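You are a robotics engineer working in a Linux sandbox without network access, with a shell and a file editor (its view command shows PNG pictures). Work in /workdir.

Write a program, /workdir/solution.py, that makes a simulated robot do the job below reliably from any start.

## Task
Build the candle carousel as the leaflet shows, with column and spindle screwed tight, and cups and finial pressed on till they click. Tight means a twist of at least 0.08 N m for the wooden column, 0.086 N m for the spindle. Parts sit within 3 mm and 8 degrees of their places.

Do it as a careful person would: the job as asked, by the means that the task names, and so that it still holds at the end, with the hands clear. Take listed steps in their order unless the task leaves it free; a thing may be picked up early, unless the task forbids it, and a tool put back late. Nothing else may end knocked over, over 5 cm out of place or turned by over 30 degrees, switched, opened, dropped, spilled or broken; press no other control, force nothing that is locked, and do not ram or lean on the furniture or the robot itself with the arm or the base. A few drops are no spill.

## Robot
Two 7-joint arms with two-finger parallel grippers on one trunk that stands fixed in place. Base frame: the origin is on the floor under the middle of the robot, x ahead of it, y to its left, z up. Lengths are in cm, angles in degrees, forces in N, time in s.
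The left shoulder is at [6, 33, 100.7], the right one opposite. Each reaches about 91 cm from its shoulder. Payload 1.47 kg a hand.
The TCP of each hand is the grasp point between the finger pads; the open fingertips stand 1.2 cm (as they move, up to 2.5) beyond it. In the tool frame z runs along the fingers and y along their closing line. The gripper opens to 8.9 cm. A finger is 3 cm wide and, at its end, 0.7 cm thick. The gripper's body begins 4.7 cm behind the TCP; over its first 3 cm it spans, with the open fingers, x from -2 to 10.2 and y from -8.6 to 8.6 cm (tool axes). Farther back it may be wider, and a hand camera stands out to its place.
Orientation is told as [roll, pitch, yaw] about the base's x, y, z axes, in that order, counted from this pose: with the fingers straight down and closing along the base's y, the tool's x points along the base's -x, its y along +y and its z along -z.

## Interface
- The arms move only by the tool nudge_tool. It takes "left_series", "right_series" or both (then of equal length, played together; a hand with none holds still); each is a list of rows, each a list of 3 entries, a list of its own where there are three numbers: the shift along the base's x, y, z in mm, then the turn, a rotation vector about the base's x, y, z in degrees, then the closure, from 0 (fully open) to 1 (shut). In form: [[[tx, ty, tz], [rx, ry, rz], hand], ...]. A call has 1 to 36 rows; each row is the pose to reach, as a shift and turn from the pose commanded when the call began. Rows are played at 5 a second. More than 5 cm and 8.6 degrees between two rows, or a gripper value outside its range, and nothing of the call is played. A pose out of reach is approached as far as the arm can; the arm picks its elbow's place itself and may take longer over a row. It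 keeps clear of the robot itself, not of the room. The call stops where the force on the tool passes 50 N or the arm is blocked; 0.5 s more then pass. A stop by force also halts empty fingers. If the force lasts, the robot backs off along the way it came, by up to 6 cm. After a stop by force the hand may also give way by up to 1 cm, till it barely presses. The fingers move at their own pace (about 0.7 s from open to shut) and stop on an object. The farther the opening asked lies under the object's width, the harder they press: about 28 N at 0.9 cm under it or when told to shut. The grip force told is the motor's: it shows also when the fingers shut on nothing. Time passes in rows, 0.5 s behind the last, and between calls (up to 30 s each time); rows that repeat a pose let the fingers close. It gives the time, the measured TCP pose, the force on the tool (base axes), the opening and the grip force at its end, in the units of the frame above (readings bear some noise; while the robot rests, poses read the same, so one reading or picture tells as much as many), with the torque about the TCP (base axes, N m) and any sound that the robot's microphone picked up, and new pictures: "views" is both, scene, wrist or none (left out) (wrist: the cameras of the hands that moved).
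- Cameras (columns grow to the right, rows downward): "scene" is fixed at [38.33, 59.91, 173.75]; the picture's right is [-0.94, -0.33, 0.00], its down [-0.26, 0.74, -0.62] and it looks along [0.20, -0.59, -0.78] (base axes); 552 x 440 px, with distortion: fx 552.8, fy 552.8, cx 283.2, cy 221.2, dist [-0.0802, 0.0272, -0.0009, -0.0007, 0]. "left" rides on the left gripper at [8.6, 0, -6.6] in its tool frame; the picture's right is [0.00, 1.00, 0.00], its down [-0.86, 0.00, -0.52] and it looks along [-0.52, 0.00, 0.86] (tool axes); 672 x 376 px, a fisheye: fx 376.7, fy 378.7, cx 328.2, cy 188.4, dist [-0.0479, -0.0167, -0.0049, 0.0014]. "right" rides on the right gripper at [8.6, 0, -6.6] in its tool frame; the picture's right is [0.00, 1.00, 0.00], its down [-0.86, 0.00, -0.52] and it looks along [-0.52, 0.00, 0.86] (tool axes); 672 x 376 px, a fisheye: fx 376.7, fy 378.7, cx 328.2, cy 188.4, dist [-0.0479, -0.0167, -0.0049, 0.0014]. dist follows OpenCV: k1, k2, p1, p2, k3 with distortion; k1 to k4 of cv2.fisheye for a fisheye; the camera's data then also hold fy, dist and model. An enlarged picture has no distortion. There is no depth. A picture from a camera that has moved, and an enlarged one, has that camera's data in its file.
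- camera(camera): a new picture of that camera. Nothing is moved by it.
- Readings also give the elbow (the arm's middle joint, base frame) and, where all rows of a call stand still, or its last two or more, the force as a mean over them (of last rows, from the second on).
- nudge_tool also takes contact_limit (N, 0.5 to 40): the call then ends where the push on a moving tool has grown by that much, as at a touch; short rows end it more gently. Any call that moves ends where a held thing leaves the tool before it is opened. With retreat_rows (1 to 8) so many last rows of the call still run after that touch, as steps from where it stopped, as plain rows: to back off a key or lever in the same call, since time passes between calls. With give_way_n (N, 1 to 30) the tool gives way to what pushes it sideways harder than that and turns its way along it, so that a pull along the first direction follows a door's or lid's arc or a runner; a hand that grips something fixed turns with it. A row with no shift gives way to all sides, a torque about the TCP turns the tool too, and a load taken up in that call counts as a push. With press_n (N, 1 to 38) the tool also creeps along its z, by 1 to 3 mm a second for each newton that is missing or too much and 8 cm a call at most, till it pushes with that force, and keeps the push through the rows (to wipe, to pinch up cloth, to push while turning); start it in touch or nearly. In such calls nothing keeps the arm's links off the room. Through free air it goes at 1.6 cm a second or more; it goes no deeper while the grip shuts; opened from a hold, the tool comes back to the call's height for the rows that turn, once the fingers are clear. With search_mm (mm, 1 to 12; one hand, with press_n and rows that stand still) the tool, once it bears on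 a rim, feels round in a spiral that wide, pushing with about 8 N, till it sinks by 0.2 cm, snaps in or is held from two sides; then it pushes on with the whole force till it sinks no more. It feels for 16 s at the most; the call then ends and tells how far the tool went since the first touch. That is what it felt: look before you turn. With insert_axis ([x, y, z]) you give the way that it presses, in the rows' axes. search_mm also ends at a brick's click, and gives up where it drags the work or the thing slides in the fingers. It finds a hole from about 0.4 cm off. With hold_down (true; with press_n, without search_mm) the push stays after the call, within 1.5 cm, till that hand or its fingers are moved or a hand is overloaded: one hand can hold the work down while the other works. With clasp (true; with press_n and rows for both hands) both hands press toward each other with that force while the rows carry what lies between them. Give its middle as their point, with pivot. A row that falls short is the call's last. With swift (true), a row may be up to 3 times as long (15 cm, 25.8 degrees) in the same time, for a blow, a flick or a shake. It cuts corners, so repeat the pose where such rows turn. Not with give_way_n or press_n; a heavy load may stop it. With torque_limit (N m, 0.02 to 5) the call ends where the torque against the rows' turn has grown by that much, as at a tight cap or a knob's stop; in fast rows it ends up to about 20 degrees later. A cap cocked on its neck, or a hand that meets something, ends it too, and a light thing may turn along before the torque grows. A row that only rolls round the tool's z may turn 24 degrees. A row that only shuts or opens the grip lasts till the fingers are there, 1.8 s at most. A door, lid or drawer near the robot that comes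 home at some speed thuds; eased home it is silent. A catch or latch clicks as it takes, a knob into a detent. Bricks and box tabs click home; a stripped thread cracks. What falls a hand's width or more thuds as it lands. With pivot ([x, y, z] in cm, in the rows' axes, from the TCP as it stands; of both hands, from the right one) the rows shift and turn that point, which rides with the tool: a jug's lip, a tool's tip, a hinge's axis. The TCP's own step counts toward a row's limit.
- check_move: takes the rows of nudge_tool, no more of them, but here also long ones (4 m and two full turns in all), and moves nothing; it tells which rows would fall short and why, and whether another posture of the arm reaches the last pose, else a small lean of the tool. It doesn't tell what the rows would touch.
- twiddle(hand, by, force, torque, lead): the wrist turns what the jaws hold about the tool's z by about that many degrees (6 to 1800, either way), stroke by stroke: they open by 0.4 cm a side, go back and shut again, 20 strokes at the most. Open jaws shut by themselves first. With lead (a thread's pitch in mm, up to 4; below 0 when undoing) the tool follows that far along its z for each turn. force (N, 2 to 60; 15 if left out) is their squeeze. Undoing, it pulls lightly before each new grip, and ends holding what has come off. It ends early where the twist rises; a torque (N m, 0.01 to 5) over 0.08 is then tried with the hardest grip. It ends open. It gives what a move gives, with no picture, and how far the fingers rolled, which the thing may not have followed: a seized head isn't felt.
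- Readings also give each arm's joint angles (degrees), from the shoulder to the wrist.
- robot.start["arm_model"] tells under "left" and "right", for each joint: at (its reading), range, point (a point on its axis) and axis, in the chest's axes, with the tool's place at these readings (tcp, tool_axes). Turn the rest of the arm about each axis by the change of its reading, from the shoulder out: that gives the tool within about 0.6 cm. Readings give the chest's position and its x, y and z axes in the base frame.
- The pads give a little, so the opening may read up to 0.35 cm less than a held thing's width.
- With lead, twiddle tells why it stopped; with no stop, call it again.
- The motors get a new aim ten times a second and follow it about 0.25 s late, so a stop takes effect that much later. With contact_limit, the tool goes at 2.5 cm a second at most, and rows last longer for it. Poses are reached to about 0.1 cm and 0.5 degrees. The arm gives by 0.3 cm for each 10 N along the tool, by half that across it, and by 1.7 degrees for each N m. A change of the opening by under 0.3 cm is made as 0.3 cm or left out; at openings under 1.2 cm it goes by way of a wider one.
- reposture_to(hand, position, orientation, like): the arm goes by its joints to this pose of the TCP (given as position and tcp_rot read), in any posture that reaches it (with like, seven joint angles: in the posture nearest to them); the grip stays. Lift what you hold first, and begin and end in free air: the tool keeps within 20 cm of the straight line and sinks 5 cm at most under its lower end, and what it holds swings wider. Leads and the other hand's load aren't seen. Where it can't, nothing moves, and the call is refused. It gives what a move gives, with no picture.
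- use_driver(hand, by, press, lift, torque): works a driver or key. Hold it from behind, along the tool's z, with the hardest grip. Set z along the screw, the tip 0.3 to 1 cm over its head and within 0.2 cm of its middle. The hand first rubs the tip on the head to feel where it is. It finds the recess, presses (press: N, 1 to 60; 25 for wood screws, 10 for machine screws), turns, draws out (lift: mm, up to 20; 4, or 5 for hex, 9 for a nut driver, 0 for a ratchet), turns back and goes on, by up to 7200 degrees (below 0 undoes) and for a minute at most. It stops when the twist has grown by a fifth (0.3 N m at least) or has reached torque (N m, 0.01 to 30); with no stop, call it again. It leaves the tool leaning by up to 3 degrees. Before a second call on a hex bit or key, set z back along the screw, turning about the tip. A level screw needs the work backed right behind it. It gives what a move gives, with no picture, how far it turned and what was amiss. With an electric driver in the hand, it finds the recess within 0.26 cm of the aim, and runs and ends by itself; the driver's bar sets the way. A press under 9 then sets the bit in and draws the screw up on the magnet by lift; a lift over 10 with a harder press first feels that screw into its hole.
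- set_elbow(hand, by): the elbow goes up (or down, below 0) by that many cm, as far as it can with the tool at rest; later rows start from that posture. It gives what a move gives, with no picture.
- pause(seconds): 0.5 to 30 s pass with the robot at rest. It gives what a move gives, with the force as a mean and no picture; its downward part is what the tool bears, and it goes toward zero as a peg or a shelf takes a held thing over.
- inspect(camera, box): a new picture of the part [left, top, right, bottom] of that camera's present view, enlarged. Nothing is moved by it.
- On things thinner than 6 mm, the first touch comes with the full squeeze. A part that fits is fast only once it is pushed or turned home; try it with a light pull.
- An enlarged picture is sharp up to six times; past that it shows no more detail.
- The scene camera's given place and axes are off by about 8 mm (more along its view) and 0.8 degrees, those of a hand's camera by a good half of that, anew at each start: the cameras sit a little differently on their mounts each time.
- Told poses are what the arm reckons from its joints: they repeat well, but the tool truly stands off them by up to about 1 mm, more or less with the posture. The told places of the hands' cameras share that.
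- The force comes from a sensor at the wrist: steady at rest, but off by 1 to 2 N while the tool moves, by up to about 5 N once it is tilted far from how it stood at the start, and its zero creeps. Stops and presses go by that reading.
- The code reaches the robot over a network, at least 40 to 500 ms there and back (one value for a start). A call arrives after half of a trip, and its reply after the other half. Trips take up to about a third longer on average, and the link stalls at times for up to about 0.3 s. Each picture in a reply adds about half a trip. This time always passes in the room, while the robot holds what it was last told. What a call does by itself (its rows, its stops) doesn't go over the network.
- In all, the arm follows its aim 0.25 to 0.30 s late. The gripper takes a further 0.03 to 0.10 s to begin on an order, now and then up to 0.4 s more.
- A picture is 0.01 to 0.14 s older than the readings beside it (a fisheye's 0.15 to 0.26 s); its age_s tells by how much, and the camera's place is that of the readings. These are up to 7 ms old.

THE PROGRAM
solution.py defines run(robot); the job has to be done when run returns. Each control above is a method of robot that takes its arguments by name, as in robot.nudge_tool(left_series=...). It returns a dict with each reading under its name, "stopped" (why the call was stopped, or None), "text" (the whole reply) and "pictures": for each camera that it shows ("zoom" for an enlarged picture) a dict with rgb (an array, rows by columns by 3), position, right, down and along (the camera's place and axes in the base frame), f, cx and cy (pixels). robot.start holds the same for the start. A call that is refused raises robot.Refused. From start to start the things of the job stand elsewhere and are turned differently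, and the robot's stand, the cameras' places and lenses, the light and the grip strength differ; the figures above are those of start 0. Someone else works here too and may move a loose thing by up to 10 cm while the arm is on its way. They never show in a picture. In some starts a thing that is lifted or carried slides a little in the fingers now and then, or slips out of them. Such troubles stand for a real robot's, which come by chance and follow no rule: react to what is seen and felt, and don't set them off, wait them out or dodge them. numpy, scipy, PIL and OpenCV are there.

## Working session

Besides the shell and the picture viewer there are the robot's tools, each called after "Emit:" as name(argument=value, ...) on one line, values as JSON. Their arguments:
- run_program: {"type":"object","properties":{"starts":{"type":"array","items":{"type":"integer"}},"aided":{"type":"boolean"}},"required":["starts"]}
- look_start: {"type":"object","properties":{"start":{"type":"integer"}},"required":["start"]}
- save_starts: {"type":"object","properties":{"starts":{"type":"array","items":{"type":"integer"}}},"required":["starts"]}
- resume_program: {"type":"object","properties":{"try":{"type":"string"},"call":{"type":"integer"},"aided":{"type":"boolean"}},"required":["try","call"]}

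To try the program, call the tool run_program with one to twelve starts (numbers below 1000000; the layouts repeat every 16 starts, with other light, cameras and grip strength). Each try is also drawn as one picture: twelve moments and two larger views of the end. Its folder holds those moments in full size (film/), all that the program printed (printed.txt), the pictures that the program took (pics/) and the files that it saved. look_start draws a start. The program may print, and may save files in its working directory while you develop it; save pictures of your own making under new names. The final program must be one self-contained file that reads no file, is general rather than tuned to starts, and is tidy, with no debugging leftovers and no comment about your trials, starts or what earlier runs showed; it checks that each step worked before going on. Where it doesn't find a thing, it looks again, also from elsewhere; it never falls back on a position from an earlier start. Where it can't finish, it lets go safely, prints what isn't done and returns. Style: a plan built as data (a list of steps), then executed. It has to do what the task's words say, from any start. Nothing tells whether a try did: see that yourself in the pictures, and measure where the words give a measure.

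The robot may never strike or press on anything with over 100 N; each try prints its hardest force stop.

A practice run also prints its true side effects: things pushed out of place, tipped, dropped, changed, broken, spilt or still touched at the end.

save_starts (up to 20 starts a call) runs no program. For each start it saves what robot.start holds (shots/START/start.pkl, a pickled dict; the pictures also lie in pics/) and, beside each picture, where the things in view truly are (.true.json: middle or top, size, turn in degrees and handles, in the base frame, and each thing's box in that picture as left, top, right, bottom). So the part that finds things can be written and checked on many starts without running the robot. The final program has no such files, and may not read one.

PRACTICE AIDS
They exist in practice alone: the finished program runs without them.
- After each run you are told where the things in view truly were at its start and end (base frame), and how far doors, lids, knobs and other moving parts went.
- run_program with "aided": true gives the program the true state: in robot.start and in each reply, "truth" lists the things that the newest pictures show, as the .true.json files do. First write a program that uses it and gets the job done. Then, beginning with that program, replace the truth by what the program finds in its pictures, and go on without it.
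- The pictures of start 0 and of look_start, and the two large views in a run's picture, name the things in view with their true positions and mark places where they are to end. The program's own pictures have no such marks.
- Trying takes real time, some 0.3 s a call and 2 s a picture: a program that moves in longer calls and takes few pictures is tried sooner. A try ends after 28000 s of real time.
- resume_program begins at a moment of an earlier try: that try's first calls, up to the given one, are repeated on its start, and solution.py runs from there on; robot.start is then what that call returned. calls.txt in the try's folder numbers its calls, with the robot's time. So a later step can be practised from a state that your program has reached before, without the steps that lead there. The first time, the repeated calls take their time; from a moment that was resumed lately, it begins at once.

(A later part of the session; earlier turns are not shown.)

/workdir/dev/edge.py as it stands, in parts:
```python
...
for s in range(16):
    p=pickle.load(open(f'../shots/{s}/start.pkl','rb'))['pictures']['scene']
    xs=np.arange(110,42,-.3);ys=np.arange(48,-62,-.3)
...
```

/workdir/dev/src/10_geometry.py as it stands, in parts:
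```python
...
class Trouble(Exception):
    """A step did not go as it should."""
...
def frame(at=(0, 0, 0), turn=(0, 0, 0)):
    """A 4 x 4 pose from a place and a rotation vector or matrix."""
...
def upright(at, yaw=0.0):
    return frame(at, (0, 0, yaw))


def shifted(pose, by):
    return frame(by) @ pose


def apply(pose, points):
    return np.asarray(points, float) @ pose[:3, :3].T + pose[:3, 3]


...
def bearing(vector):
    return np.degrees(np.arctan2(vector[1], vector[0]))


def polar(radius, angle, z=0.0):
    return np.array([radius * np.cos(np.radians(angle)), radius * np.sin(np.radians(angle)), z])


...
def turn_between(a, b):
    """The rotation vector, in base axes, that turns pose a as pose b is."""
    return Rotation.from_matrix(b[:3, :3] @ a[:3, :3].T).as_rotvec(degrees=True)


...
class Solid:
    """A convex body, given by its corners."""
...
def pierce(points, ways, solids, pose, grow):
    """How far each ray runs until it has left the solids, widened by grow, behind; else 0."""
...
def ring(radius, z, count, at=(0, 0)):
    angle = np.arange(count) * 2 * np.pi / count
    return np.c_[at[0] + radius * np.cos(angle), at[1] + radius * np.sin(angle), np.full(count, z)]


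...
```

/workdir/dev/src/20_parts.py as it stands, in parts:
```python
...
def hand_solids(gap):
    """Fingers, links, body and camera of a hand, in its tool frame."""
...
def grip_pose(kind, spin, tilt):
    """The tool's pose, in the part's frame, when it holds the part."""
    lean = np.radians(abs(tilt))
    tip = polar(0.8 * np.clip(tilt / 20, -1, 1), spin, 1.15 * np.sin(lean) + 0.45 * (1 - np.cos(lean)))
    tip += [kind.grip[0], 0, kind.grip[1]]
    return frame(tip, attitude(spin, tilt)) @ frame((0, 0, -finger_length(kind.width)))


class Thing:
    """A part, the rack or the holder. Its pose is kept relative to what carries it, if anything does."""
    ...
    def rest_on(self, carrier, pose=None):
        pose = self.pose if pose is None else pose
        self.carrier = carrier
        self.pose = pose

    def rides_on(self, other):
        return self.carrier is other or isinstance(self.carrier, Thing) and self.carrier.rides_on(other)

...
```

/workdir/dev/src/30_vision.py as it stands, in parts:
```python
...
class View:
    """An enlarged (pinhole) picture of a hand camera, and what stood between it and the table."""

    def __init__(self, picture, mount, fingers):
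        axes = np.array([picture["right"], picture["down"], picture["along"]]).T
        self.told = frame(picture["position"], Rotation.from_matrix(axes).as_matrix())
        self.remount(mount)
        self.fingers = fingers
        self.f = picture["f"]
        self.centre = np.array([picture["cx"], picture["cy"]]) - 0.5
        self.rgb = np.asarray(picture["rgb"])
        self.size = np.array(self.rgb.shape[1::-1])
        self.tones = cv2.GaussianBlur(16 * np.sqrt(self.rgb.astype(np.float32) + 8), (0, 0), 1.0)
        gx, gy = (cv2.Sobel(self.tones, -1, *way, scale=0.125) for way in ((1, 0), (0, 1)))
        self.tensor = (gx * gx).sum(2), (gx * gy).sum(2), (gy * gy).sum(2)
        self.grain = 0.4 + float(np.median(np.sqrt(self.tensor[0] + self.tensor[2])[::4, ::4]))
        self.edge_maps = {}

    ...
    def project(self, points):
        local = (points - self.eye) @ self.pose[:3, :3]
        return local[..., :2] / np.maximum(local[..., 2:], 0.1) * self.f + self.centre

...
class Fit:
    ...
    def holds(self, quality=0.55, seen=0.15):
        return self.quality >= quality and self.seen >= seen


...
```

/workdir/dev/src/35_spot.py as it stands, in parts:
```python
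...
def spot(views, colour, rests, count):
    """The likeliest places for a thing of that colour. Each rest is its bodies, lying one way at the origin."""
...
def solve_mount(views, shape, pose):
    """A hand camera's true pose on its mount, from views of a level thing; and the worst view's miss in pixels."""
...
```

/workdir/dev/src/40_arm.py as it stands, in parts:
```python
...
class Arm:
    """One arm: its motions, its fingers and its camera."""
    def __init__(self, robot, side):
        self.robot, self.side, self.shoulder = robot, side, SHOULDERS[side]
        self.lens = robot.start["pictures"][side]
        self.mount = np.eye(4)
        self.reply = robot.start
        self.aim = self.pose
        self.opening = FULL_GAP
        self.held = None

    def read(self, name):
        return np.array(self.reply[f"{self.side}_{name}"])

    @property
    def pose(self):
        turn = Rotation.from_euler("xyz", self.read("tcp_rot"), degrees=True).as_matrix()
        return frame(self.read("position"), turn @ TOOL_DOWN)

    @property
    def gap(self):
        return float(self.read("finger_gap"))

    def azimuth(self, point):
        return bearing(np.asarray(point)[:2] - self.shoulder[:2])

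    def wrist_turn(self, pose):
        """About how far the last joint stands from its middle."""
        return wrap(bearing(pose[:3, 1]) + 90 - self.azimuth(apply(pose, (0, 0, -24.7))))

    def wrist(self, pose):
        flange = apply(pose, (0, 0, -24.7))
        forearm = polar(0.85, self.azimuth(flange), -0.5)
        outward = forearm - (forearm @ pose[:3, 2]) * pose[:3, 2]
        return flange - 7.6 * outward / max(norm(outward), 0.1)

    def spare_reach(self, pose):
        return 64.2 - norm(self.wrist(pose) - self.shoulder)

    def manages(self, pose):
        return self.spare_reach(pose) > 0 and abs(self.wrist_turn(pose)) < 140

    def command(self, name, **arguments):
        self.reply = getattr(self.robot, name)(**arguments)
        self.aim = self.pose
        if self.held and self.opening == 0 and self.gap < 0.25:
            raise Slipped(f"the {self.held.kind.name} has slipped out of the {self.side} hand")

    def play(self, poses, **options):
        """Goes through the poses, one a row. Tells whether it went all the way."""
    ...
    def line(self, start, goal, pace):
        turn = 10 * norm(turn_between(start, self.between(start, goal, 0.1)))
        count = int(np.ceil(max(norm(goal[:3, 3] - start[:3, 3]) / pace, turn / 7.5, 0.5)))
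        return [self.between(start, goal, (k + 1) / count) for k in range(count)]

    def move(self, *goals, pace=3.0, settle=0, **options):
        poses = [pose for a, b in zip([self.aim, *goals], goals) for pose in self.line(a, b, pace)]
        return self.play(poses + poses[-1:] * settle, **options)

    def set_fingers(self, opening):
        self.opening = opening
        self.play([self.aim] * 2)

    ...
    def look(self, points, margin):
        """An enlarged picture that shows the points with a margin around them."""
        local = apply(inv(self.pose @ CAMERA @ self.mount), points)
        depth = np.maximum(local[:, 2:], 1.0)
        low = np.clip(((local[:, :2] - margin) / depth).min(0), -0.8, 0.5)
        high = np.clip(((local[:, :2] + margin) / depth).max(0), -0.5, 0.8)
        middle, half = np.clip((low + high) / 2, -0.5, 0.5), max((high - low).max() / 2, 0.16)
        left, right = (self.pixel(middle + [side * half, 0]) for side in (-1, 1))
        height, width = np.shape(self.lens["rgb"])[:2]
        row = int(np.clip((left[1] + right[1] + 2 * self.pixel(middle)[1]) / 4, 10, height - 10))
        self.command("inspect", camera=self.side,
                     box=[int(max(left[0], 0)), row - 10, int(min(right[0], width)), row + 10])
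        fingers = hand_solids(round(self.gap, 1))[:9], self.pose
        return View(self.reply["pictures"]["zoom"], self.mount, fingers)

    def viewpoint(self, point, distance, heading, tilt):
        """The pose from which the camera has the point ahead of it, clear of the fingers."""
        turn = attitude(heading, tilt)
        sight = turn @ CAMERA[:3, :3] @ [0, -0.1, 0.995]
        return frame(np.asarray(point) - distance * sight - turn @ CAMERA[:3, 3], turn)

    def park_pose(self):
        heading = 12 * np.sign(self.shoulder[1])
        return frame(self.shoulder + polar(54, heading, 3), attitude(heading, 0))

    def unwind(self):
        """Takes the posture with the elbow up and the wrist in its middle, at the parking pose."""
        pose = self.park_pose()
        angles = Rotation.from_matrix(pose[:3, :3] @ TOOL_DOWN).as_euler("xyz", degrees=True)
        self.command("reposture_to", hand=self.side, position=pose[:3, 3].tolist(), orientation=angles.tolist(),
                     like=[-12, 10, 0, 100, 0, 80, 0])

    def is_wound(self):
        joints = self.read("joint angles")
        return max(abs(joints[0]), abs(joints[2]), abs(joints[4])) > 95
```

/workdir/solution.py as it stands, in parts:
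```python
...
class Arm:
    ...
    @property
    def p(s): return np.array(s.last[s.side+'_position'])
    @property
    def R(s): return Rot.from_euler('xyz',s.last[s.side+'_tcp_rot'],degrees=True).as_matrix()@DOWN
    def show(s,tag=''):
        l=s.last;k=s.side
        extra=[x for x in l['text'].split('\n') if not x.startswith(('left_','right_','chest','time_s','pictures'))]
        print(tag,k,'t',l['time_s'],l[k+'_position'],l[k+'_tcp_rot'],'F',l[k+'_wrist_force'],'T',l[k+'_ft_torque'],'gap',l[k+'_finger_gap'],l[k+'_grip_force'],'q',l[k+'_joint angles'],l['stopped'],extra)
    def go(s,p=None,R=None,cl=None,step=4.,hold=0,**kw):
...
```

```bash
cd /workdir/dev; python3 - <<'E'
import pickle,numpy as np
from scipy.spatial.transform import Rotation as R
P=[];Q=[]
for s in range(16):
    st=pickle.load(open(f'../shots/{s}/start.pkl','rb'))
    for k in('left','right'):
        p=st['pictures'][k];T=R.from_euler('xyz',st[k+'_tcp_rot'],degrees=True).as_matrix()@np.diag([-1,1,-1])
        P.append(T.T@(p['position']-st[k+'_position']));Q.append(T.T@np.array([p['right'],p['down'],p['along']]).T)
print(np.mean(P,0),np.std(P,0),np.mean(Q,0).round(4))
p='src/40_arm.py';s=open(p).read()
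s=s.replace('''        self.reply = robot.start
        self.aim = self.pose
''','''        self.take_in(robot.start)
''').replace('''    @property
    def pose(self):
        turn = Rotation.from_euler("xyz", self.read("tcp_rot"), degrees=True).as_matrix()
        return frame(self.read("position"), turn @ TOOL_DOWN)

    @property
    def gap(self):
        return float(self.read("finger_gap"))
''','''    def take_in(self, reply):
        self.reply = reply
        turn = Rotation.from_euler("xyz", self.read("tcp_rot"), degrees=True).as_matrix()
        self.pose = self.aim = frame(self.read("position"), turn @ TOOL_DOWN)
        self.gap = float(self.read("finger_gap"))
''').replace('''        self.reply = getattr(self.robot, name)(**arguments)
        self.aim = self.pose
''','''        self.take_in(getattr(self.robot, name)(**arguments))
''').replace('''        self.command("inspect", camera=self.side,
                     box=[int(max(left[0], 0)), row - 10, int(min(right[0], width)), row + 10])
        fingers = hand_solids(round(self.gap, 1))[:9], self.pose
        return View(self.reply["pictures"]["zoom"], self.mount, fingers)
''','''        part = [int(max(left[0], 0)), row - 10, int(min(right[0], width)), row + 10]
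        view = View(self.robot.inspect(camera=self.side, box=part)["pictures"]["zoom"], self.mount, self.gap)
        self.pose = self.aim = view.tool
        return view
''')
open(p,'w').write(s)
p='src/30_vision.py';s=open(p).read()
s=s.replace('def __init__(self, picture, mount, fingers):','def __init__(self, picture, mount, gap):').replace('''        self.fingers = fingers
''','''        self.tool = self.told @ inv(CAMERA)
        self.fingers = hand_solids(round(gap, 1))[:9], self.tool
''').replace(", and what stood between it and the table.",".")
open(p,'w').write(s)
E
cat > src/50_room.py <<'E'
# ---------------------------------------------------------------- keeping clear

WRIST_LINK = [Solid([*product((-3.8, 3.8), (-3.8, 3.8), [-18]), *product((-3.8, 12), (-5.5, 5.5), (-21.3, -29))])]
MARGINS = (1.2, 0.7, 0.3)       # from roomy to tight
PLAY = 1.3                      # the fingers come and go this much wider than the part
LOOK_HEIGHT = 4.0               # the last look at a part is from this far above the grip
HOVER = 1.8                     # a carried part waits this far above its seat's mouth


def lift_needed(arm, pose, gap, cloud, margin, load=()):
    """How far a hand with its load, given as bodies in the tool's frame, must rise to be above the cloud."""
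    solids = hand_solids(round(gap, 1))
    toward = (arm.wrist(pose) - apply(pose, (0, 0, -24.7))) / 7.6
    link = frame(pose[:3, 3], np.array([toward, np.cross(pose[:3, 2], toward), pose[:3, 2]]).T)
    groups = [(solids, pose), (WRIST_LINK, link), *((shape.solids, pose @ at) for shape, at in load)]
    cloud = cloud[norm(cloud[:, :2] - pose[:2, 3], axis=1) < 16 + 25 * norm(pose[:2, 2])]
    lowest = min(apply(at, solid.corners)[:, 2].min() for group, at in groups[:2] for solid in group)
    return max(TABLE + 0.03 - lowest, *(pierce(cloud, -UP, group, at, margin).max(initial=0) for group, at in groups))


def ease(arm, pose, gap, cloud, rise, target, load=()):
    """How good a pose is to come down to from so far above, looking at the target; -inf if it can't be done."""
    above = shifted(pose, rise * UP)
    if not (arm.manages(pose) and arm.manages(above)):
        return -np.inf
    room = next((margin for margin in MARGINS if lift_needed(arm, pose, gap, cloud, margin, load) <= 0), -np.inf)
    sight = apply(above, CAMERA[:3, 3]) - target
    along = np.clip((cloud - target) @ sight / (sight @ sight), 0.2, 1)
    blocked = (norm(cloud - target - np.outer(along, sight), axis=1) < 0.9).any()
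    stretch = max(0.0, 1.5 - arm.spare_reach(above))
    return 2 * room - 0.8 * blocked - 0.4 * stretch - 0.6 * (arm.wrist_turn(pose) / 120) ** 2


def overhang(pose, thing):
    """How far the camera reaches into a slope that rises just behind the thing, where the leaflet may lean."""
    corners = apply(pose, hand_solids(FULL_GAP)[-1].corners)
    foot = max(81.0, thing.cloud[:, 0].max() + 1)
    return (corners[:, 0] - foot - 0.5 * (corners[:, 2] - TABLE)).max()


def route(arm, goal, cloud, load, headroom):
    """Poses that take the hand to the goal, over or around what stands in the way."""
    gap = max(arm.gap, arm.opening)

    def over(stops, margin):
        poses = stops[:1] + [pose for a, b in zip(stops, stops[1:]) for pose in arm.line(a, b, 1.5)]
        heights = np.array([pose[2, 3] + lift_needed(arm, pose, gap, cloud + headroom * UP, margin, load)
                            for pose in poses])
        raised = np.where(heights > [pose[2, 3] for pose in poses], heights, 0)
        heights = np.max([heights, np.r_[raised[1:], 0], np.r_[0, raised[:-1]]], axis=0)
        heights = np.minimum(np.maximum.accumulate(heights), np.maximum.accumulate(heights[::-1])[::-1])
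        poses = [shifted(pose, (z - pose[2, 3]) * UP) for pose, z in zip(poses, heights)]
        poses = [stops[0], *poses, goal]
        length = norm(np.diff([pose[:3, 3] for pose in poses], axis=0), axis=1).sum()
        return (length if all(arm.spare_reach(pose) > -0.3 for pose in poses[1:]) else np.inf), poses

    start = arm.aim
    for margin in (1.2, 0.6, 0.25):
        routes = [over([start, goal], margin)]
        if routes[0][0] > norm(goal[:3, 3] - start[:3, 3]) + 25:
            routes += [over([start, shifted(end, polar(9, angle)), goal], margin)
                       for end in (start, goal) for angle in range(0, 360, 45)]
        length, poses = min(routes, key=lambda found: found[0])
        if length < np.inf:
            return poses[1:]
    raise Trouble(f"the {arm.side} hand finds no free way")


E
cat > src/60_bench.py <<'E'
# ---------------------------------------------------------------- the bench

class Bench:
    """What is known of the things on the table, and the looking and travelling among them."""

    def __init__(self, robot):
        self.arms = {side: Arm(robot, side) for side in SHOULDERS}
        self.things = []

    def every(self, kind):
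        return [thing for thing in self.things if thing.kind is kind]

    def group(self, thing):
        """The thing and all that it carries."""
        return [thing] + [other for other in self.things if other.rides_on(thing)]

    def cloud(self, without=()):
        return np.vstack([np.zeros((0, 3))] + [thing.cloud for thing in self.things if thing not in without])

    def screens(self, without=()):
        return [(thing.kind.shape.solids, thing.pose) for thing in self.things if thing not in without]

    def take_turn(self, side):
        """The arm of that side, once the other one is out of its way."""
        for arm in self.arms.values():
            if arm.side != side or arm.is_wound():
                self.park(arm)
        return self.arms[side]

    def park(self, arm):
        if norm(arm.pose[:3, 3] - arm.park_pose()[:3, 3]) > 2:
            self.travel(arm, arm.park_pose(), settle=0)
        if arm.is_wound():
            arm.unwind()

    def travel(self, arm, goal, settle=4, headroom=1.5):
        carried = self.group(arm.held) if arm.held else []
        load = [(thing.kind.shape, inv(arm.pose) @ thing.pose) for thing in carried]
        if not arm.move(*route(arm, goal, self.cloud(carried), load, headroom), settle=settle):
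            raise Trouble(f"the {arm.side} hand was held up on its way")

    def measure(self, views, things, span, axes=None):
        """Fits things, as one body, to the views."""
        return fit(views, [thing.body for thing in things], span, self.screens(things), axes)

    def overview(self, arm, xy):
        point = np.r_[xy, TABLE]
        arm.opening = FULL_GAP
        poses = (arm.viewpoint(point, 36, arm.azimuth(point), tilt) for tilt in range(20, 60, 5))
        self.travel(arm, next(pose for pose in poses if arm.spare_reach(pose) > 1))
        return arm.look([point], 23)

    def detect(self, views, kind, count):
        """Up to so many things of a kind that stand free on the table, by the views."""
        turns = np.arange(0, kind.repeat or 1, 10)
        rests = [[(kind.shape, pose)] + [(part.shape, pose @ slot) for part, slot in SLOTS.get(kind, ())]
                 for pose in (upright(TABLE * UP, yaw) for yaw in (turns if kind in SLOTS else [0]))]
        fits = []
        for bodies in spot(views, kind.colour, rests, count + 4):
            at = bodies[0][1][:3, 3]
            near = sorted(views, key=lambda view: norm(view.project(at) - view.size / 2))[:2]
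            first = fit(near[:1], bodies, (1.5, 1.5, 0, 0, 0, 8 if kind in SLOTS else kind.repeat / 2))
            bodies = [(shape, first.pose @ inv(bodies[0][1]) @ pose) for shape, pose in bodies]
            second = fit(near[1:], bodies, (0.5, 0.5, 0, 0, 0, min(kind.repeat, 2)))
            print("   detect", kind.name, at.round(1), first.pose[:3, 3].round(2), round(first.quality, 2), round(first.seen, 2), round(second.quality, 2), round(second.seen, 2))  #D
            if first.holds(0.5, 0.3) and second.holds(0.45, 0.1) and norm((first.pose - second.pose)[:, 3]) < 0.7:
                fits.append(first)
        poses = []
        for found in sorted(fits, key=lambda found: -found.quality):
            if all(norm((found.pose - pose)[:, 3]) > 2 for pose in poses):
                poses.append(found.pose)
        return poses[:count]

    def survey(self, side, wanted):
        """Looks over one side of the table, from more places if need be, for so many things of each kind."""
        arm = self.take_turn(side)
        views = [self.overview(arm, LOOKOUTS[side][0])]
        wanted = dict(wanted)
        for lookout in LOOKOUTS[side][1:]:
            views.append(self.overview(arm, lookout))
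            for kind, count in list(wanted.items()):
                poses = self.detect(views, kind, count)
                if len(poses) == count:
                    del wanted[kind]
                    for pose in poses:
                        thing = Thing(kind, pose)
                        self.things += [thing] + [Thing(part, slot, thing) for part, slot in SLOTS.get(kind, ())]
            if not wanted:
                return
        raise Trouble("not found: " + ", ".join(kind.name for kind in wanted))


E
cat > shim.py <<'E'


import pickle as _pk, time as _tm, re as _re
np.set_printoptions(precision=2, suppress=True, linewidth=170)
class _Spy:
    def __init__(s, r): s.r = r; s.start = r.start; s.Refused = r.Refused; s.n = 0; s.z = 0
    def __getattr__(s, name):
        def call(**a):
            r = getattr(s.r, name)(**a); s.n += 1
            if name == 'inspect':
                r['pictures']['zoom']['id'] = s.z; s.z += 1
                return r
            k = a.get('hand') or ('left' if 'left_series' in a else 'right')
            if k + '_position' in r:
                extra = [x[:230] for x in r['text'].split('\n') if not x.startswith(('left_', 'right_', 'chest', 'time_s', 'pictures', 'left joints', 'right joints'))]
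                o = {x: (len(y) if x.endswith('series') else y) for x, y in a.items() if x not in ('hand', 'like', 'position', 'orientation')}
                print(f'  #{s.n}', name[:5], *[f'{x[:7]}={y}' for x, y in o.items()], 't', r['time_s'], r[k + '_position'], r[k + '_tcp_rot'], 'F', r[k + '_wrist_force'], 'T', r[k + '_ft_torque'], 'g', r[k + '_finger_gap'], r[k + '_grip_force'], 'q', [round(x) for x in r[k + '_joint angles']], *extra)
            return r
        return call
_FITS = []
_fit0, _vinit = fit, View.__init__
def _vi(s, picture, mount, gap):
    _vinit(s, picture, mount, gap); s.id = picture.get('id'); s.gap0 = gap
View.__init__ = _vi
_KINDS = {k.name: k for k in list(globals().values()) if isinstance(k, Kind)}
def _nm(o): return next((n for n, k in _KINDS.items() if k.shape is o or k.shape.solids is o), None)
def fit(views, bodies, span, screens=(), axes=None):
    f = _fit0(views, bodies, span, screens, axes)
    _FITS.append(dict(views=[(v.id, inv(v.told) @ v.pose, v.gap0) for v in views], bodies=[(_nm(a), b) for a, b in bodies], span=span, screens=[(_nm(a), b) for a, b in screens], axes=axes, out=(f.pose, f.quality, f.seen)))
    ax = np.eye(3) if axes is None else axes[:3, :3]
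    print(f'    fit{len(_FITS) - 1} v{[v.id for v in views]}', _nm(bodies[0][0]), f.pose[:3, 3], 'd', (f.pose - bodies[0][1])[:3, 3] @ ax, (turn_between(bodies[0][1], f.pose) @ ax).round(1), 'q %.2f seen %.2f' % (f.quality, f.seen))
    return f
def _dump(b):
    ix = lambda c: None if c is None else c.side if isinstance(c, Arm) else b.things.index(c)
    return dict(things=[(t.kind.name, ix(t.carrier), {k: v for k, v in vars(t).items() if k not in ('kind', 'carrier')}) for t in b.things],
                arms={k: (a.mount, a.opening, ix(a.held), {x: (np.zeros((376, 672, 0)) if x == 'rgb' else y) for x, y in a.lens.items()}) for k, a in b.arms.items()})
def _load(robot, st):
    robot.start['pictures'] = {k: v[3] for k, v in st['arms'].items()}
    b = Builder(robot)
    for n, c, v in st['things']:
        t = Thing(_KINDS[n], None); vars(t).update(v); b.things.append(t)
    for t, (n, c, v) in zip(b.things, st['things']):
        t.carrier = None if c is None else b.arms[c] if isinstance(c, str) else b.things[c]
    for k, (m, o, h, _) in st['arms'].items():
        a = b.arms[k]; a.mount, a.opening, a.held = m, o, None if h is None else b.things[h]
    return b
_run0 = run
_STATES = {}
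def run(robot):
    spy = _Spy(robot); t0 = _tm.time()
    do0 = Builder.do
    def do(s, step):
        i = next((i for i, x in enumerate(PLAN) if x is step), -1)
        _STATES[i] = dict(_dump(s), call=spy.n)
        print(f'== step {i} {step.name} call {spy.n} real {_tm.time() - t0:.0f} cpu {_tm.process_time():.0f}')
        return do0(s, step)
    Builder.do = do
    try:
        _main(spy) if '_main' in globals() else _run0(spy)
    finally:
        _pk.dump(dict(fits=_FITS, states=_STATES), open('dump.pkl', 'wb'))
        print(f'== end real {_tm.time() - t0:.0f} cpu {_tm.process_time():.0f} pics {spy.z}', '\n' + ' ' * 3000)
E
cat > src/70_build.py <<'E'
# ---------------------------------------------------------------- the work

TILTS = (0, 5, 10, 15, 20, 25, 30, 35, 40, 45, 50)


class Builder(Bench):
    """The steps of the job."""

    @property
    def base(self):
        return self.every(BASE)[0]

    def get_ready(self):
        for arm in self.arms.values():
            arm.unwind()

    # The base

    def view_base(self, arm, turn=0, tilt=20, distance=24):
        point = apply(self.base.pose, (0, 0, 2))
        arm.opening = FULL_GAP
        poses = (arm.viewpoint(point, distance, arm.azimuth(point) + share * turn, share * tilt + (1 - share) * 45)
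                 for share in np.arange(1, 0, -0.05))
        self.travel(arm, next(pose for pose in poses if arm.spare_reach(pose) > 1), settle=6)
        return arm.look([point], 11.5)

    def free_site(self):
        """The place nearest to the work site that the base can be drawn to in a straight line."""
        here = self.base.at[:2]
        cloud = self.cloud(self.group(self.base))[:, :2] - here
        room = np.minimum(10.9, norm(cloud, axis=1) - 0.05)
        sites = [WORK_SITE + (dx, dy) for dx in np.arange(0, 20, 0.5) for dy in np.arange(-15, 5, 0.5)]
        for site in sorted(sites, key=lambda site: norm(site - WORK_SITE)):
            way = site - here
            along = np.clip(cloud @ way / max(way @ way, 1e-6), 0, 1)
            if (norm(cloud - np.outer(along, way), axis=1) > room).all():
                return site
        return here

    def draw_base_near(self):
        """Takes the base by its stud to where both hands reach it."""
        base, site = self.base, self.free_site()
        if norm(site - WORK_SITE) > norm(base.at[:2] - WORK_SITE) - 1:
            return
        arm = self.take_turn("right")
        goal = shifted(base.pose, [*(site - base.at[:2]), 0])
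        spin, tilt, _ = self.plan_grip(arm, base, [goal])
        self.grasp(arm, base, spin, tilt)
        start = arm.aim
        end = shifted(start, [*(site - base.at[:2]), 0])
        arm.move(shifted(start, 0.5 * UP), shifted(end, 0.5 * UP), end, pace=1.0)
        self.let_go(arm, None)

    def calibrate(self, side):
        """Finds how the hand's camera truly sits, from views of the base."""
        arm = self.take_turn(side)
        views = [self.view_base(arm, *way) for way in ((0, 25, 34), (70, 15, 22), (0, 0, 21), (-70, 15, 22))]
        mount, pose, miss = solve_mount(views, BASE.shape, self.base.pose)
        print("   mount", mount[:3, 3], turn_between(np.eye(4), mount), pose[:3, 3], bearing(pose[:3, 0]), miss)  #D
        if miss > 1.5 or abs(pose[2, 3] - TABLE) > 0.4:
            raise Trouble(f"the {side} camera's views of the base disagree")
        arm.mount, self.base.pose = mount, pose

    # Taking a part

    def plan_grip(self, arm, thing, goals):
        """The spin and tilt of a grip that suits both the part's place and one of the goals; and that goal."""
        kind = thing.kind
        cloud, gap = self.cloud(self.group(thing)), kind.width + PLAY
        middle = (kind.grip[0], 0, min(kind.grip[1] + 1, kind.height))
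        best = -np.inf, None
        for tilt in TILTS:
            cost = 0.04 * abs(tilt)
            if 4 * MARGINS[0] - cost < best[0]:
                continue
            picks = []
            for spin in kind.spins or range(0, 360, 15):
                pose = thing.pose @ grip_pose(kind, spin, tilt)
                if overhang(pose, thing) < 0:
                    picks.append((ease(arm, pose, gap, cloud, LOOK_HEIGHT + 1, apply(thing.pose, middle)), spin))
            for pick, spin in sorted(picks, reverse=True)[:4 if kind.repeat else 1]:
                if pick > -np.inf:
                    place, goal = self.best_goal(arm, thing, grip_pose(kind, spin, tilt), goals)
                    if pick + place - cost > best[0]:
                        best = pick + place - cost, (spin, tilt, goal)
        if best[1] is None:
            raise Trouble(f"the {arm.side} hand can't reach the {kind.name} or its place")
        print("   plan", kind.name, round(best[0], 2), best[1][:2])  #D
        return best[1]

    def best_goal(self, arm, thing, grip, goals):
        kind = thing.kind
        cloud = self.cloud(self.group(thing))
        eases = [ease(arm, goal @ grip, kind.width + PLAY, cloud, kind.entry + HOVER + 1,
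                      apply(goal, (0, 0, kind.entry + 1))) for goal in goals]
        return max(eases), goals[np.argmax(eases)]

    def grasp(self, arm, thing, spin, tilt):
        """Looks at the part from close by, comes down on it and shuts the fingers."""
        kind, grip = thing.kind, grip_pose(thing.kind, spin, tilt)
        arm.opening = min(kind.width + 2.5, FULL_GAP)
        self.travel(arm, shifted(thing.pose @ grip, LOOK_HEIGHT * UP))
        view = arm.look(thing.cloud, 1.5)
        lean = 2.0 if thing.carrier else 0.0
        found = self.measure([view], self.group(thing), (0.8, 0.8, 0.05, lean, lean, min(kind.repeat, 5)))
        if not found.holds(0.45):
            raise Trouble(f"the {kind.name} is not where it was")
        thing.pose = found.pose
        goal = thing.pose @ grip
        arm.opening = kind.width + PLAY
        arm.move(shifted(goal, LOOK_HEIGHT * UP))
        if not arm.move(goal, pace=0.5, settle=1, contact_limit=6):
            raise Trouble(f"the fingers met something on the way down to the {kind.name}")
        arm.set_fingers(0)
        if abs(arm.gap - kind.width) > 0.3:
            raise Trouble(f"the fingers did not close on the {kind.name}")
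        arm.held = thing
        thing.rest_on(arm, arm.pose @ inv(grip))

    def let_go(self, arm, carrier):
        thing, arm.held = arm.held, None
        thing.rest_on(carrier)
        arm.set_fingers(thing.kind.width + PLAY)
        arm.move(shifted(arm.aim, LOOK_HEIGHT * UP), pace=1.0, settle=3)

    # Putting it in

    def free_seats(self, kind):
        taken = [thing.seat for thing in self.every(kind)]
        return [index for index in range(len(SEATS[kind][1])) if index not in taken]

    def host(self, kind):
        return self.every(SEATS[kind][0])[0]

    def seat_pose(self, kind, index):
        return self.host(kind).pose @ SEATS[kind][1][index]

    def goals(self, kind, index):
        """The poses in which a part fills its seat."""
        return [self.seat_pose(kind, index) @ upright((0, 0, 0), yaw)
                for yaw in ([0] if kind is VANE else range(0, 360, 15))]

    def line_up(self, arm, thing, goal):
        """Brings the held part straight over the goal, by what the camera shows of both. Gives the true goal."""
        kind, host = thing.kind, self.host(thing.kind)
        seat = inv(host.pose) @ goal
        self.travel(arm, shifted(goal, (kind.entry + HOVER) * UP) @ inv(thing.offset))
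        for _ in range(4):
            view = arm.look(np.vstack([thing.cloud, apply(host.pose @ seat, ring(4, kind.entry, 8))]), 1.0)
            pads = arm.pose @ frame((0, 0, 1.5))
            held = self.measure([view], [thing], (0.4, 0.05, 0.4, 0.3, 5, 0.3), pads)
            thing.pose = held.pose
            lean = 1.0 if kind is VANE else 0.0
            below = self.measure([view], self.group(host), (0.5, 0.5, 0.15, lean, lean, 2))
            if not (held.holds(0.4) and below.holds(0.4, 0.05)):
                raise Trouble(f"the {kind.name} and its seat can't be made out")
            host.pose = below.pose
            over = shifted(host.pose @ seat, (kind.entry + HOVER) * UP) @ inv(thing.offset)
            near = norm((over - arm.pose)[:, 3]) < 0.4 and norm(turn_between(over, arm.pose)) < 3
            arm.move(over, pace=0.5, settle=0 if near else 4)
            if near:
                return host.pose @ seat
        raise Trouble(f"the {kind.name} doesn't come to rest over its seat")

    def add(self, kind, fasten=None):
        arm = self.take_turn(kind.hand)
        thing = [thing for thing in self.every(kind) if thing.seat is None][0]
        index = self.free_seats(kind)[0]
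        spin, tilt, _ = self.plan_grip(arm, thing, self.goals(kind, index))
        self.grasp(arm, thing, spin, tilt)
        arm.move(shifted(arm.aim, 2.5 * UP), pace=0.6)
        _, goal = self.best_goal(arm, thing, inv(thing.offset), self.goals(kind, index))
        goal = self.line_up(arm, thing, goal)
        arm.move(shifted(goal, -0.3 * UP) @ inv(thing.offset), pace=0.25, contact_limit=4)
        print("   seated", (thing.at - goal[:3, 3]))  #D
        if fasten:
            fasten(self, arm, thing, goal)
        self.let_go(arm, self.host(kind))
        thing.seat = index
        thing.pose = goal
        found = self.measure([arm.look(thing.cloud, 1.0)], [thing], (0.3, 0.3, 0.3, 2, 2, 0))

    def press_home(self, arm, thing, goal):
        arm.play([arm.aim] * 12, press_n=22, insert_axis=[0, 0, -1])
        print("   pressed", (thing.at - goal[:3, 3]))  #D

    def screw_tight(self, arm, thing, goal):
        raise Trouble("todo")

    def do(self, step):
        step.action(self, *step.arguments)


@dataclass
class Step:
    name: str
    action: object
    arguments: tuple = ()


def add(count, kind, fasten=None):
    return [Step(kind.name + (f" {k + 1}" if count > 1 else ""), Builder.add, (kind, fasten)) for k in range(count)]


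PLAN = [
    Step("arms to their places", Builder.get_ready),
    Step("look over the left side", Builder.survey, ("left", {RACK: 1, TREE: 3})),
    Step("look over the right side", Builder.survey, ("right", {BASE: 1, HOLDER: 1, HUB: 1, DISC: 1, FINIAL: 1})),
    Step("base within reach", Builder.draw_base_near),
    Step("right camera", Builder.calibrate, ("right",)),
    Step("left camera", Builder.calibrate, ("left",)),
    *add(3, TREE),
    Step("base to the work site", Builder.draw_base_near),
    *add(3, CUP, Builder.press_home),
    *add(1, COLUMN, Builder.screw_tight),
    *add(1, DISC),
    *add(1, SPINDLE, Builder.screw_tight),
    *add(3, CANDLE),
    *add(1, HUB),
    *add(6, VANE),
    *add(1, FINIAL, Builder.press_home),
]


def run(robot):
    builder = Builder(robot)
    for number, step in enumerate(PLAN):
        try:
            builder.do(step)
        except (Trouble, robot.Refused) as trouble:
            print(f"Stopped: {trouble}. Not done:", ", ".join(step.name for step in PLAN[number:]))
            return
E
cat > mk.sh <<'E'
#!/bin/bash
# dev build: sources + shim + optional extra file
cd /workdir/dev; cat src/*.py shim.py "$@" > ../solution.py; python3 -c "import runpy;runpy.run_path('../solution.py')"
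E
chmod +x mk.sh; time ./mk.sh
```

```text
[ 8.63480803e+00 -8.05882576e-04 -6.61938170e+00] [0.04706106 0.0446151  0.04284808] [[ 2.000e-04 -8.558e-01 -5.173e-01]
 [ 1.000e+00  2.000e-04  2.000e-04]
 [-1.000e-04 -5.173e-01  8.558e-01]]
real	0m0.402s
user	0m0.485s
sys	0m0.058s
```

Emit:
run_program(starts=[0,13,9])

```text
start 0: the program ran to its end; ended at 47 s after 15 calls; force stops 0; side effects: none; picture: runs/009_start0/film.png
truly, at the start (base frame, cm): carousel base middle [70.4, -8.4, 75.6], turned -88.0 degrees; slim candle middle [74.9, 12.8, 78.4], turned -93.0 degrees; wooden tree middle [60.4, 8.6, 77.2], turned -83.0 degrees; slim candle middle [75.1, 17.7, 78.4], turned -93.0 degrees; wooden tree middle [54.3, 17.0, 77.2], turned -115.0 degrees; slim candle middle [75.4, 22.7, 78.4], turned -93.0 degrees; wooden tree middle [61.5, 18.3, 77.2], turned -76.0 degrees; scalloped disc middle [82.1, -35.3, 74.4], turned -90.0 degrees; vane hub middle [74.1, -25.7, 75.7], turned -88.0 degrees; vane middle [56.6, -44.4, 76.6], turned -81.0 degrees; vane middle [62.1, -43.5, 76.6], turned -81.0 degrees; vane middle [67.5, -42.7, 76.6], turned -81.0 degrees; vane middle [54.8, -32.9, 76.6], turned 99.0 degrees; vane middle [60.3, -32.1, 76.6], turned 99.0 degrees; vane middle [65.7, -31.2, 76.6], turned 99.0 degrees; candle cup middle [69.5, 13.0, 76.6], turned -93.0 degrees
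truly, at the end (base frame, cm): carousel base middle [70.4, -8.4, 75.6], turned -88.0 degrees; slim candle middle [74.9, 12.8, 78.4], turned -93.0 degrees; wooden tree middle [60.4, 8.6, 77.2], turned -83.0 degrees; slim candle middle [75.1, 17.7, 78.4], turned -93.0 degrees; wooden tree middle [54.3, 17.0, 77.2], turned -115.0 degrees; wooden tree middle [61.5, 18.3, 77.2], turned -76.0 degrees; scalloped disc middle [82.1, -35.3, 74.4], turned -90.0 degrees; vane hub middle [74.1, -25.7, 75.7], turned -88.0 degrees; vane middle [56.6, -44.4, 76.6], turned -81.0 degrees; vane middle [62.1, -43.5, 76.6], turned -81.0 degrees; vane middle [67.5, -42.7, 76.6], turned -81.0 degrees; vane middle [54.8, -32.9, 76.6], turned 99.0 degrees; vane middle [60.3, -32.1, 76.6], turned 99.0 degrees; vane middle [65.7, -31.2, 76.6], turned 99.0 degrees; candle cup middle [69.5, 13.0, 76.6], turned -93.0 degrees; candle cup middle [69.7, 18.0, 76.6], turned -93.0 degrees

start 13: the program ran to its end; ended at 31 s after 10 calls; force stops 0; side effects: none; picture: runs/009_start13/film.png
truly, at the start (base frame, cm): carousel base middle [71.0, -9.5, 75.6], turned -90.0 degrees; slim candle middle [72.1, 9.3, 78.4], turned -92.0 degrees; wooden tree middle [54.7, -4.6, 77.2], turned -70.0 degrees; slim candle middle [72.4, 14.3, 78.4], turned -92.0 degrees; wooden tree middle [58.7, 7.4, 77.2], turned -93.0 degrees; slim candle middle [72.6, 19.3, 78.4], turned -92.0 degrees; wooden tree middle [60.9, 13.7, 77.2], turned -98.0 degrees; scalloped disc middle [78.7, -36.7, 74.4], turned -93.0 degrees; vane hub middle [78.0, -26.4, 75.7], turned -85.0 degrees; vane middle [55.2, -42.1, 76.6], turned -90.0 degrees; vane middle [60.7, -42.1, 76.6], turned -90.0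 degrees; vane middle [66.2, -42.0, 76.6], turned -90.0 degrees; vane middle [55.2, -30.5, 76.6], turned 90.0 degrees; vane middle [60.7, -30.5, 76.6], turned 90.0 degrees; vane middle [66.2, -30.4, 76.6], turned 90.0 degrees; candle cup middle [66.8, 9.5, 76.6], turned -92.0 degrees
truly, at the end (base frame, cm): carousel base middle [71.0, -9.5, 75.6], turned -90.0 degrees; slim candle middle [72.1, 9.3, 78.4], turned -92.0 degrees; wooden tree middle [54.7, -4.6, 77.2], turned -70.0 degrees; slim candle middle [72.4, 14.3, 78.4], turned -92.0 degrees; wooden tree middle [58.7, 7.4, 77.2], turned -93.0 degrees; slim candle middle [72.6, 19.3, 78.4], turned -92.0 degrees; wooden tree middle [60.9, 13.7, 77.2], turned -98.0 degrees; scalloped disc middle [78.7, -36.7, 74.4], turned -93.0 degrees; vane hub middle [78.0, -26.4, 75.7], turned -85.0 degrees; vane middle [55.2, -42.1, 76.6], turned -90.0 degrees; vane middle [60.7, -42.1, 76.6], turned -90.0 degrees; vane middle [66.2, -42.0, 76.6], turned -90.0 degrees; vane middle [55.2, -30.5, 76.6], turned 90.0 degrees; vane middle [60.7, -30.5, 76.6], turned 90.0 degrees; vane middle [66.2, -30.4, 76.6], turned 90.0 degrees; candle cup middle [66.8, 9.5, 76.6], turned -92.0 degrees

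start 9: the program ran to its end; ended at 45 s after 15 calls; force stops 0; side effects: none; picture: runs/009_start9/film.png
truly, at the start (base frame, cm): carousel base middle [72.6, -9.2, 75.6], turned -95.0 degrees; slim candle middle [80.0, 10.8, 78.4], turned -75.0 degrees; wooden tree middle [53.5, -1.6, 77.2], turned -104.0 degrees; slim candle middle [78.6, 15.6, 78.4], turned -75.0 degrees; wooden tree middle [62.6, 5.3, 77.2], turned -66.0 degrees; slim candle middle [77.3, 20.5, 78.4], turned -75.0 degrees; wooden tree middle [60.5, 14.9, 77.2], turned -105.0 degrees; scalloped disc middle [76.5, -38.2, 74.4], turned -100.0 degrees; vane hub middle [77.1, -25.8, 75.7], turned -83.0 degrees; vane middle [54.2, -41.0, 76.6], turned -93.0 degrees; vane middle [59.7, -41.3, 76.6], turned -93.0 degrees; vane middle [65.2, -41.6, 76.6], turned -93.0 degrees; vane middle [54.9, -29.4, 76.6], turned 87.0 degrees; vane middle [60.4, -29.7, 76.6], turned 87.0 degrees; vane middle [65.9, -30.0, 76.6], turned 87.0 degrees; candle cup middle [74.8, 9.4, 76.6], turned -75.0 degrees
truly, at the end (base frame, cm): carousel base middle [72.6, -9.2, 75.6], turned -95.0 degrees; slim candle middle [80.0, 10.8, 78.4], turned -75.0 degrees; wooden tree middle [53.5, -1.6, 77.2], turned -104.0 degrees; slim candle middle [78.6, 15.6, 78.4], turned -75.0 degrees; wooden tree middle [62.6, 5.3, 77.2], turned -66.0 degrees; slim candle middle [77.3, 20.5, 78.4], turned -75.0 degrees; wooden tree middle [60.5, 14.9, 77.2], turned -105.0 degrees; scalloped disc middle [76.5, -38.2, 74.4], turned -100.0 degrees; vane hub middle [77.1, -25.8, 75.7], turned -83.0 degrees; vane middle [54.2, -41.0, 76.6], turned -93.0 degrees; vane middle [59.7, -41.3, 76.6], turned -93.0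 degrees; vane middle [65.2, -41.6, 76.6], turned -93.0 degrees; vane middle [54.9, -29.4, 76.6], turned 87.0 degrees; vane middle [60.4, -29.7, 76.6], turned 87.0 degrees; vane middle [65.9, -30.0, 76.6], turned 87.0 degrees; candle cup middle [74.8, 9.4, 76.6], turned -75.0 degrees
```

```bash
cd /workdir; ls -d runs/* | tail -3; for d in $(ls -d runs/* | tail -3); do grep -E "^==|Stopped|Error|mount" $d/printed.txt; done
```

```text
runs/009_start0
runs/009_start13
runs/009_start9
== step 0 arms to their places call 0 real 0 cpu 0
== step 1 look over the left side call 2 real 5 cpu 0
== step 2 look over the right side call 6 real 17 cpu 2
== step 3 base within reach call 13 real 40 cpu 4
Stopped: the base is not where it was. Not done: base within reach, right camera, left camera, tree 1, tree 2, tree 3, base to the work site, cup 1, cup 2, cup 3, column, disc, spindle, candle 1, candle 2, candle 3, hub, vane 1, vane 2, vane 3, vane 4, vane 5, vane 6, finial
== end real 47 cpu 4 pics 6 
== step 0 arms to their places call 0 real 0 cpu 0
== step 1 look over the left side call 2 real 6 cpu 0
Stopped: not found: tree. Not done: look over the left side, look over the right side, base within reach, right camera, left camera, tree 1, tree 2, tree 3, base to the work site, cup 1, cup 2, cup 3, column, disc, spindle, candle 1, candle 2, candle 3, hub, vane 1, vane 2, vane 3, vane 4, vane 5, vane 6, finial
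== end real 31 cpu 3 pics 4 
== step 0 arms to their places call 0 real 0 cpu 0
== step 1 look over the left side call 2 real 4 cpu 0
== step 2 look over the right side call 6 real 17 cpu 2
Stopped: not found: base, vane holder, disc. Not done: look over the right side, base within reach, right camera, left camera, tree 1, tree 2, tree 3, base to the work site, cup 1, cup 2, cup 3, column, disc, spindle, candle 1, candle 2, candle 3, hub, vane 1, vane 2, vane 3, vane 4, vane 5, vane 6, finial
== end real 47 cpu 7 pics 6 
```

```bash
cd /workdir && ls && ls runs | tail -5 && ls runs/009_start0 && wc -l dev/src/*.py dev/*.py && cat dev/mk.sh
```

```text
dev
mont.py
pics
runs
shots
solution.py
start0
tab.py
007_start0
008_start0
009_start0
009_start13
009_start9
calls.txt
dump.pkl
film
film.png
pics
printed.txt
solution.py
  212 dev/src/10_geometry.py
  176 dev/src/20_parts.py
  201 dev/src/30_vision.py
   81 dev/src/35_spot.py
  124 dev/src/40_arm.py
   68 dev/src/50_room.py
   92 dev/src/60_bench.py
  232 dev/src/70_build.py
   38 dev/cal0.py
   25 dev/dbg.py
   16 dev/edge.py
   44 dev/geo1.py
   62 dev/shim.py
  411 dev/sol.py
   63 dev/v0.py
   55 dev/x0.py
 1900 total
#!/bin/bash
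# dev build: sources + shim + optional extra file
cd /workdir/dev; cat src/*.py shim.py "$@" > ../solution.py; python3 -c "import runpy;runpy.run_path('../solution.py')"
```

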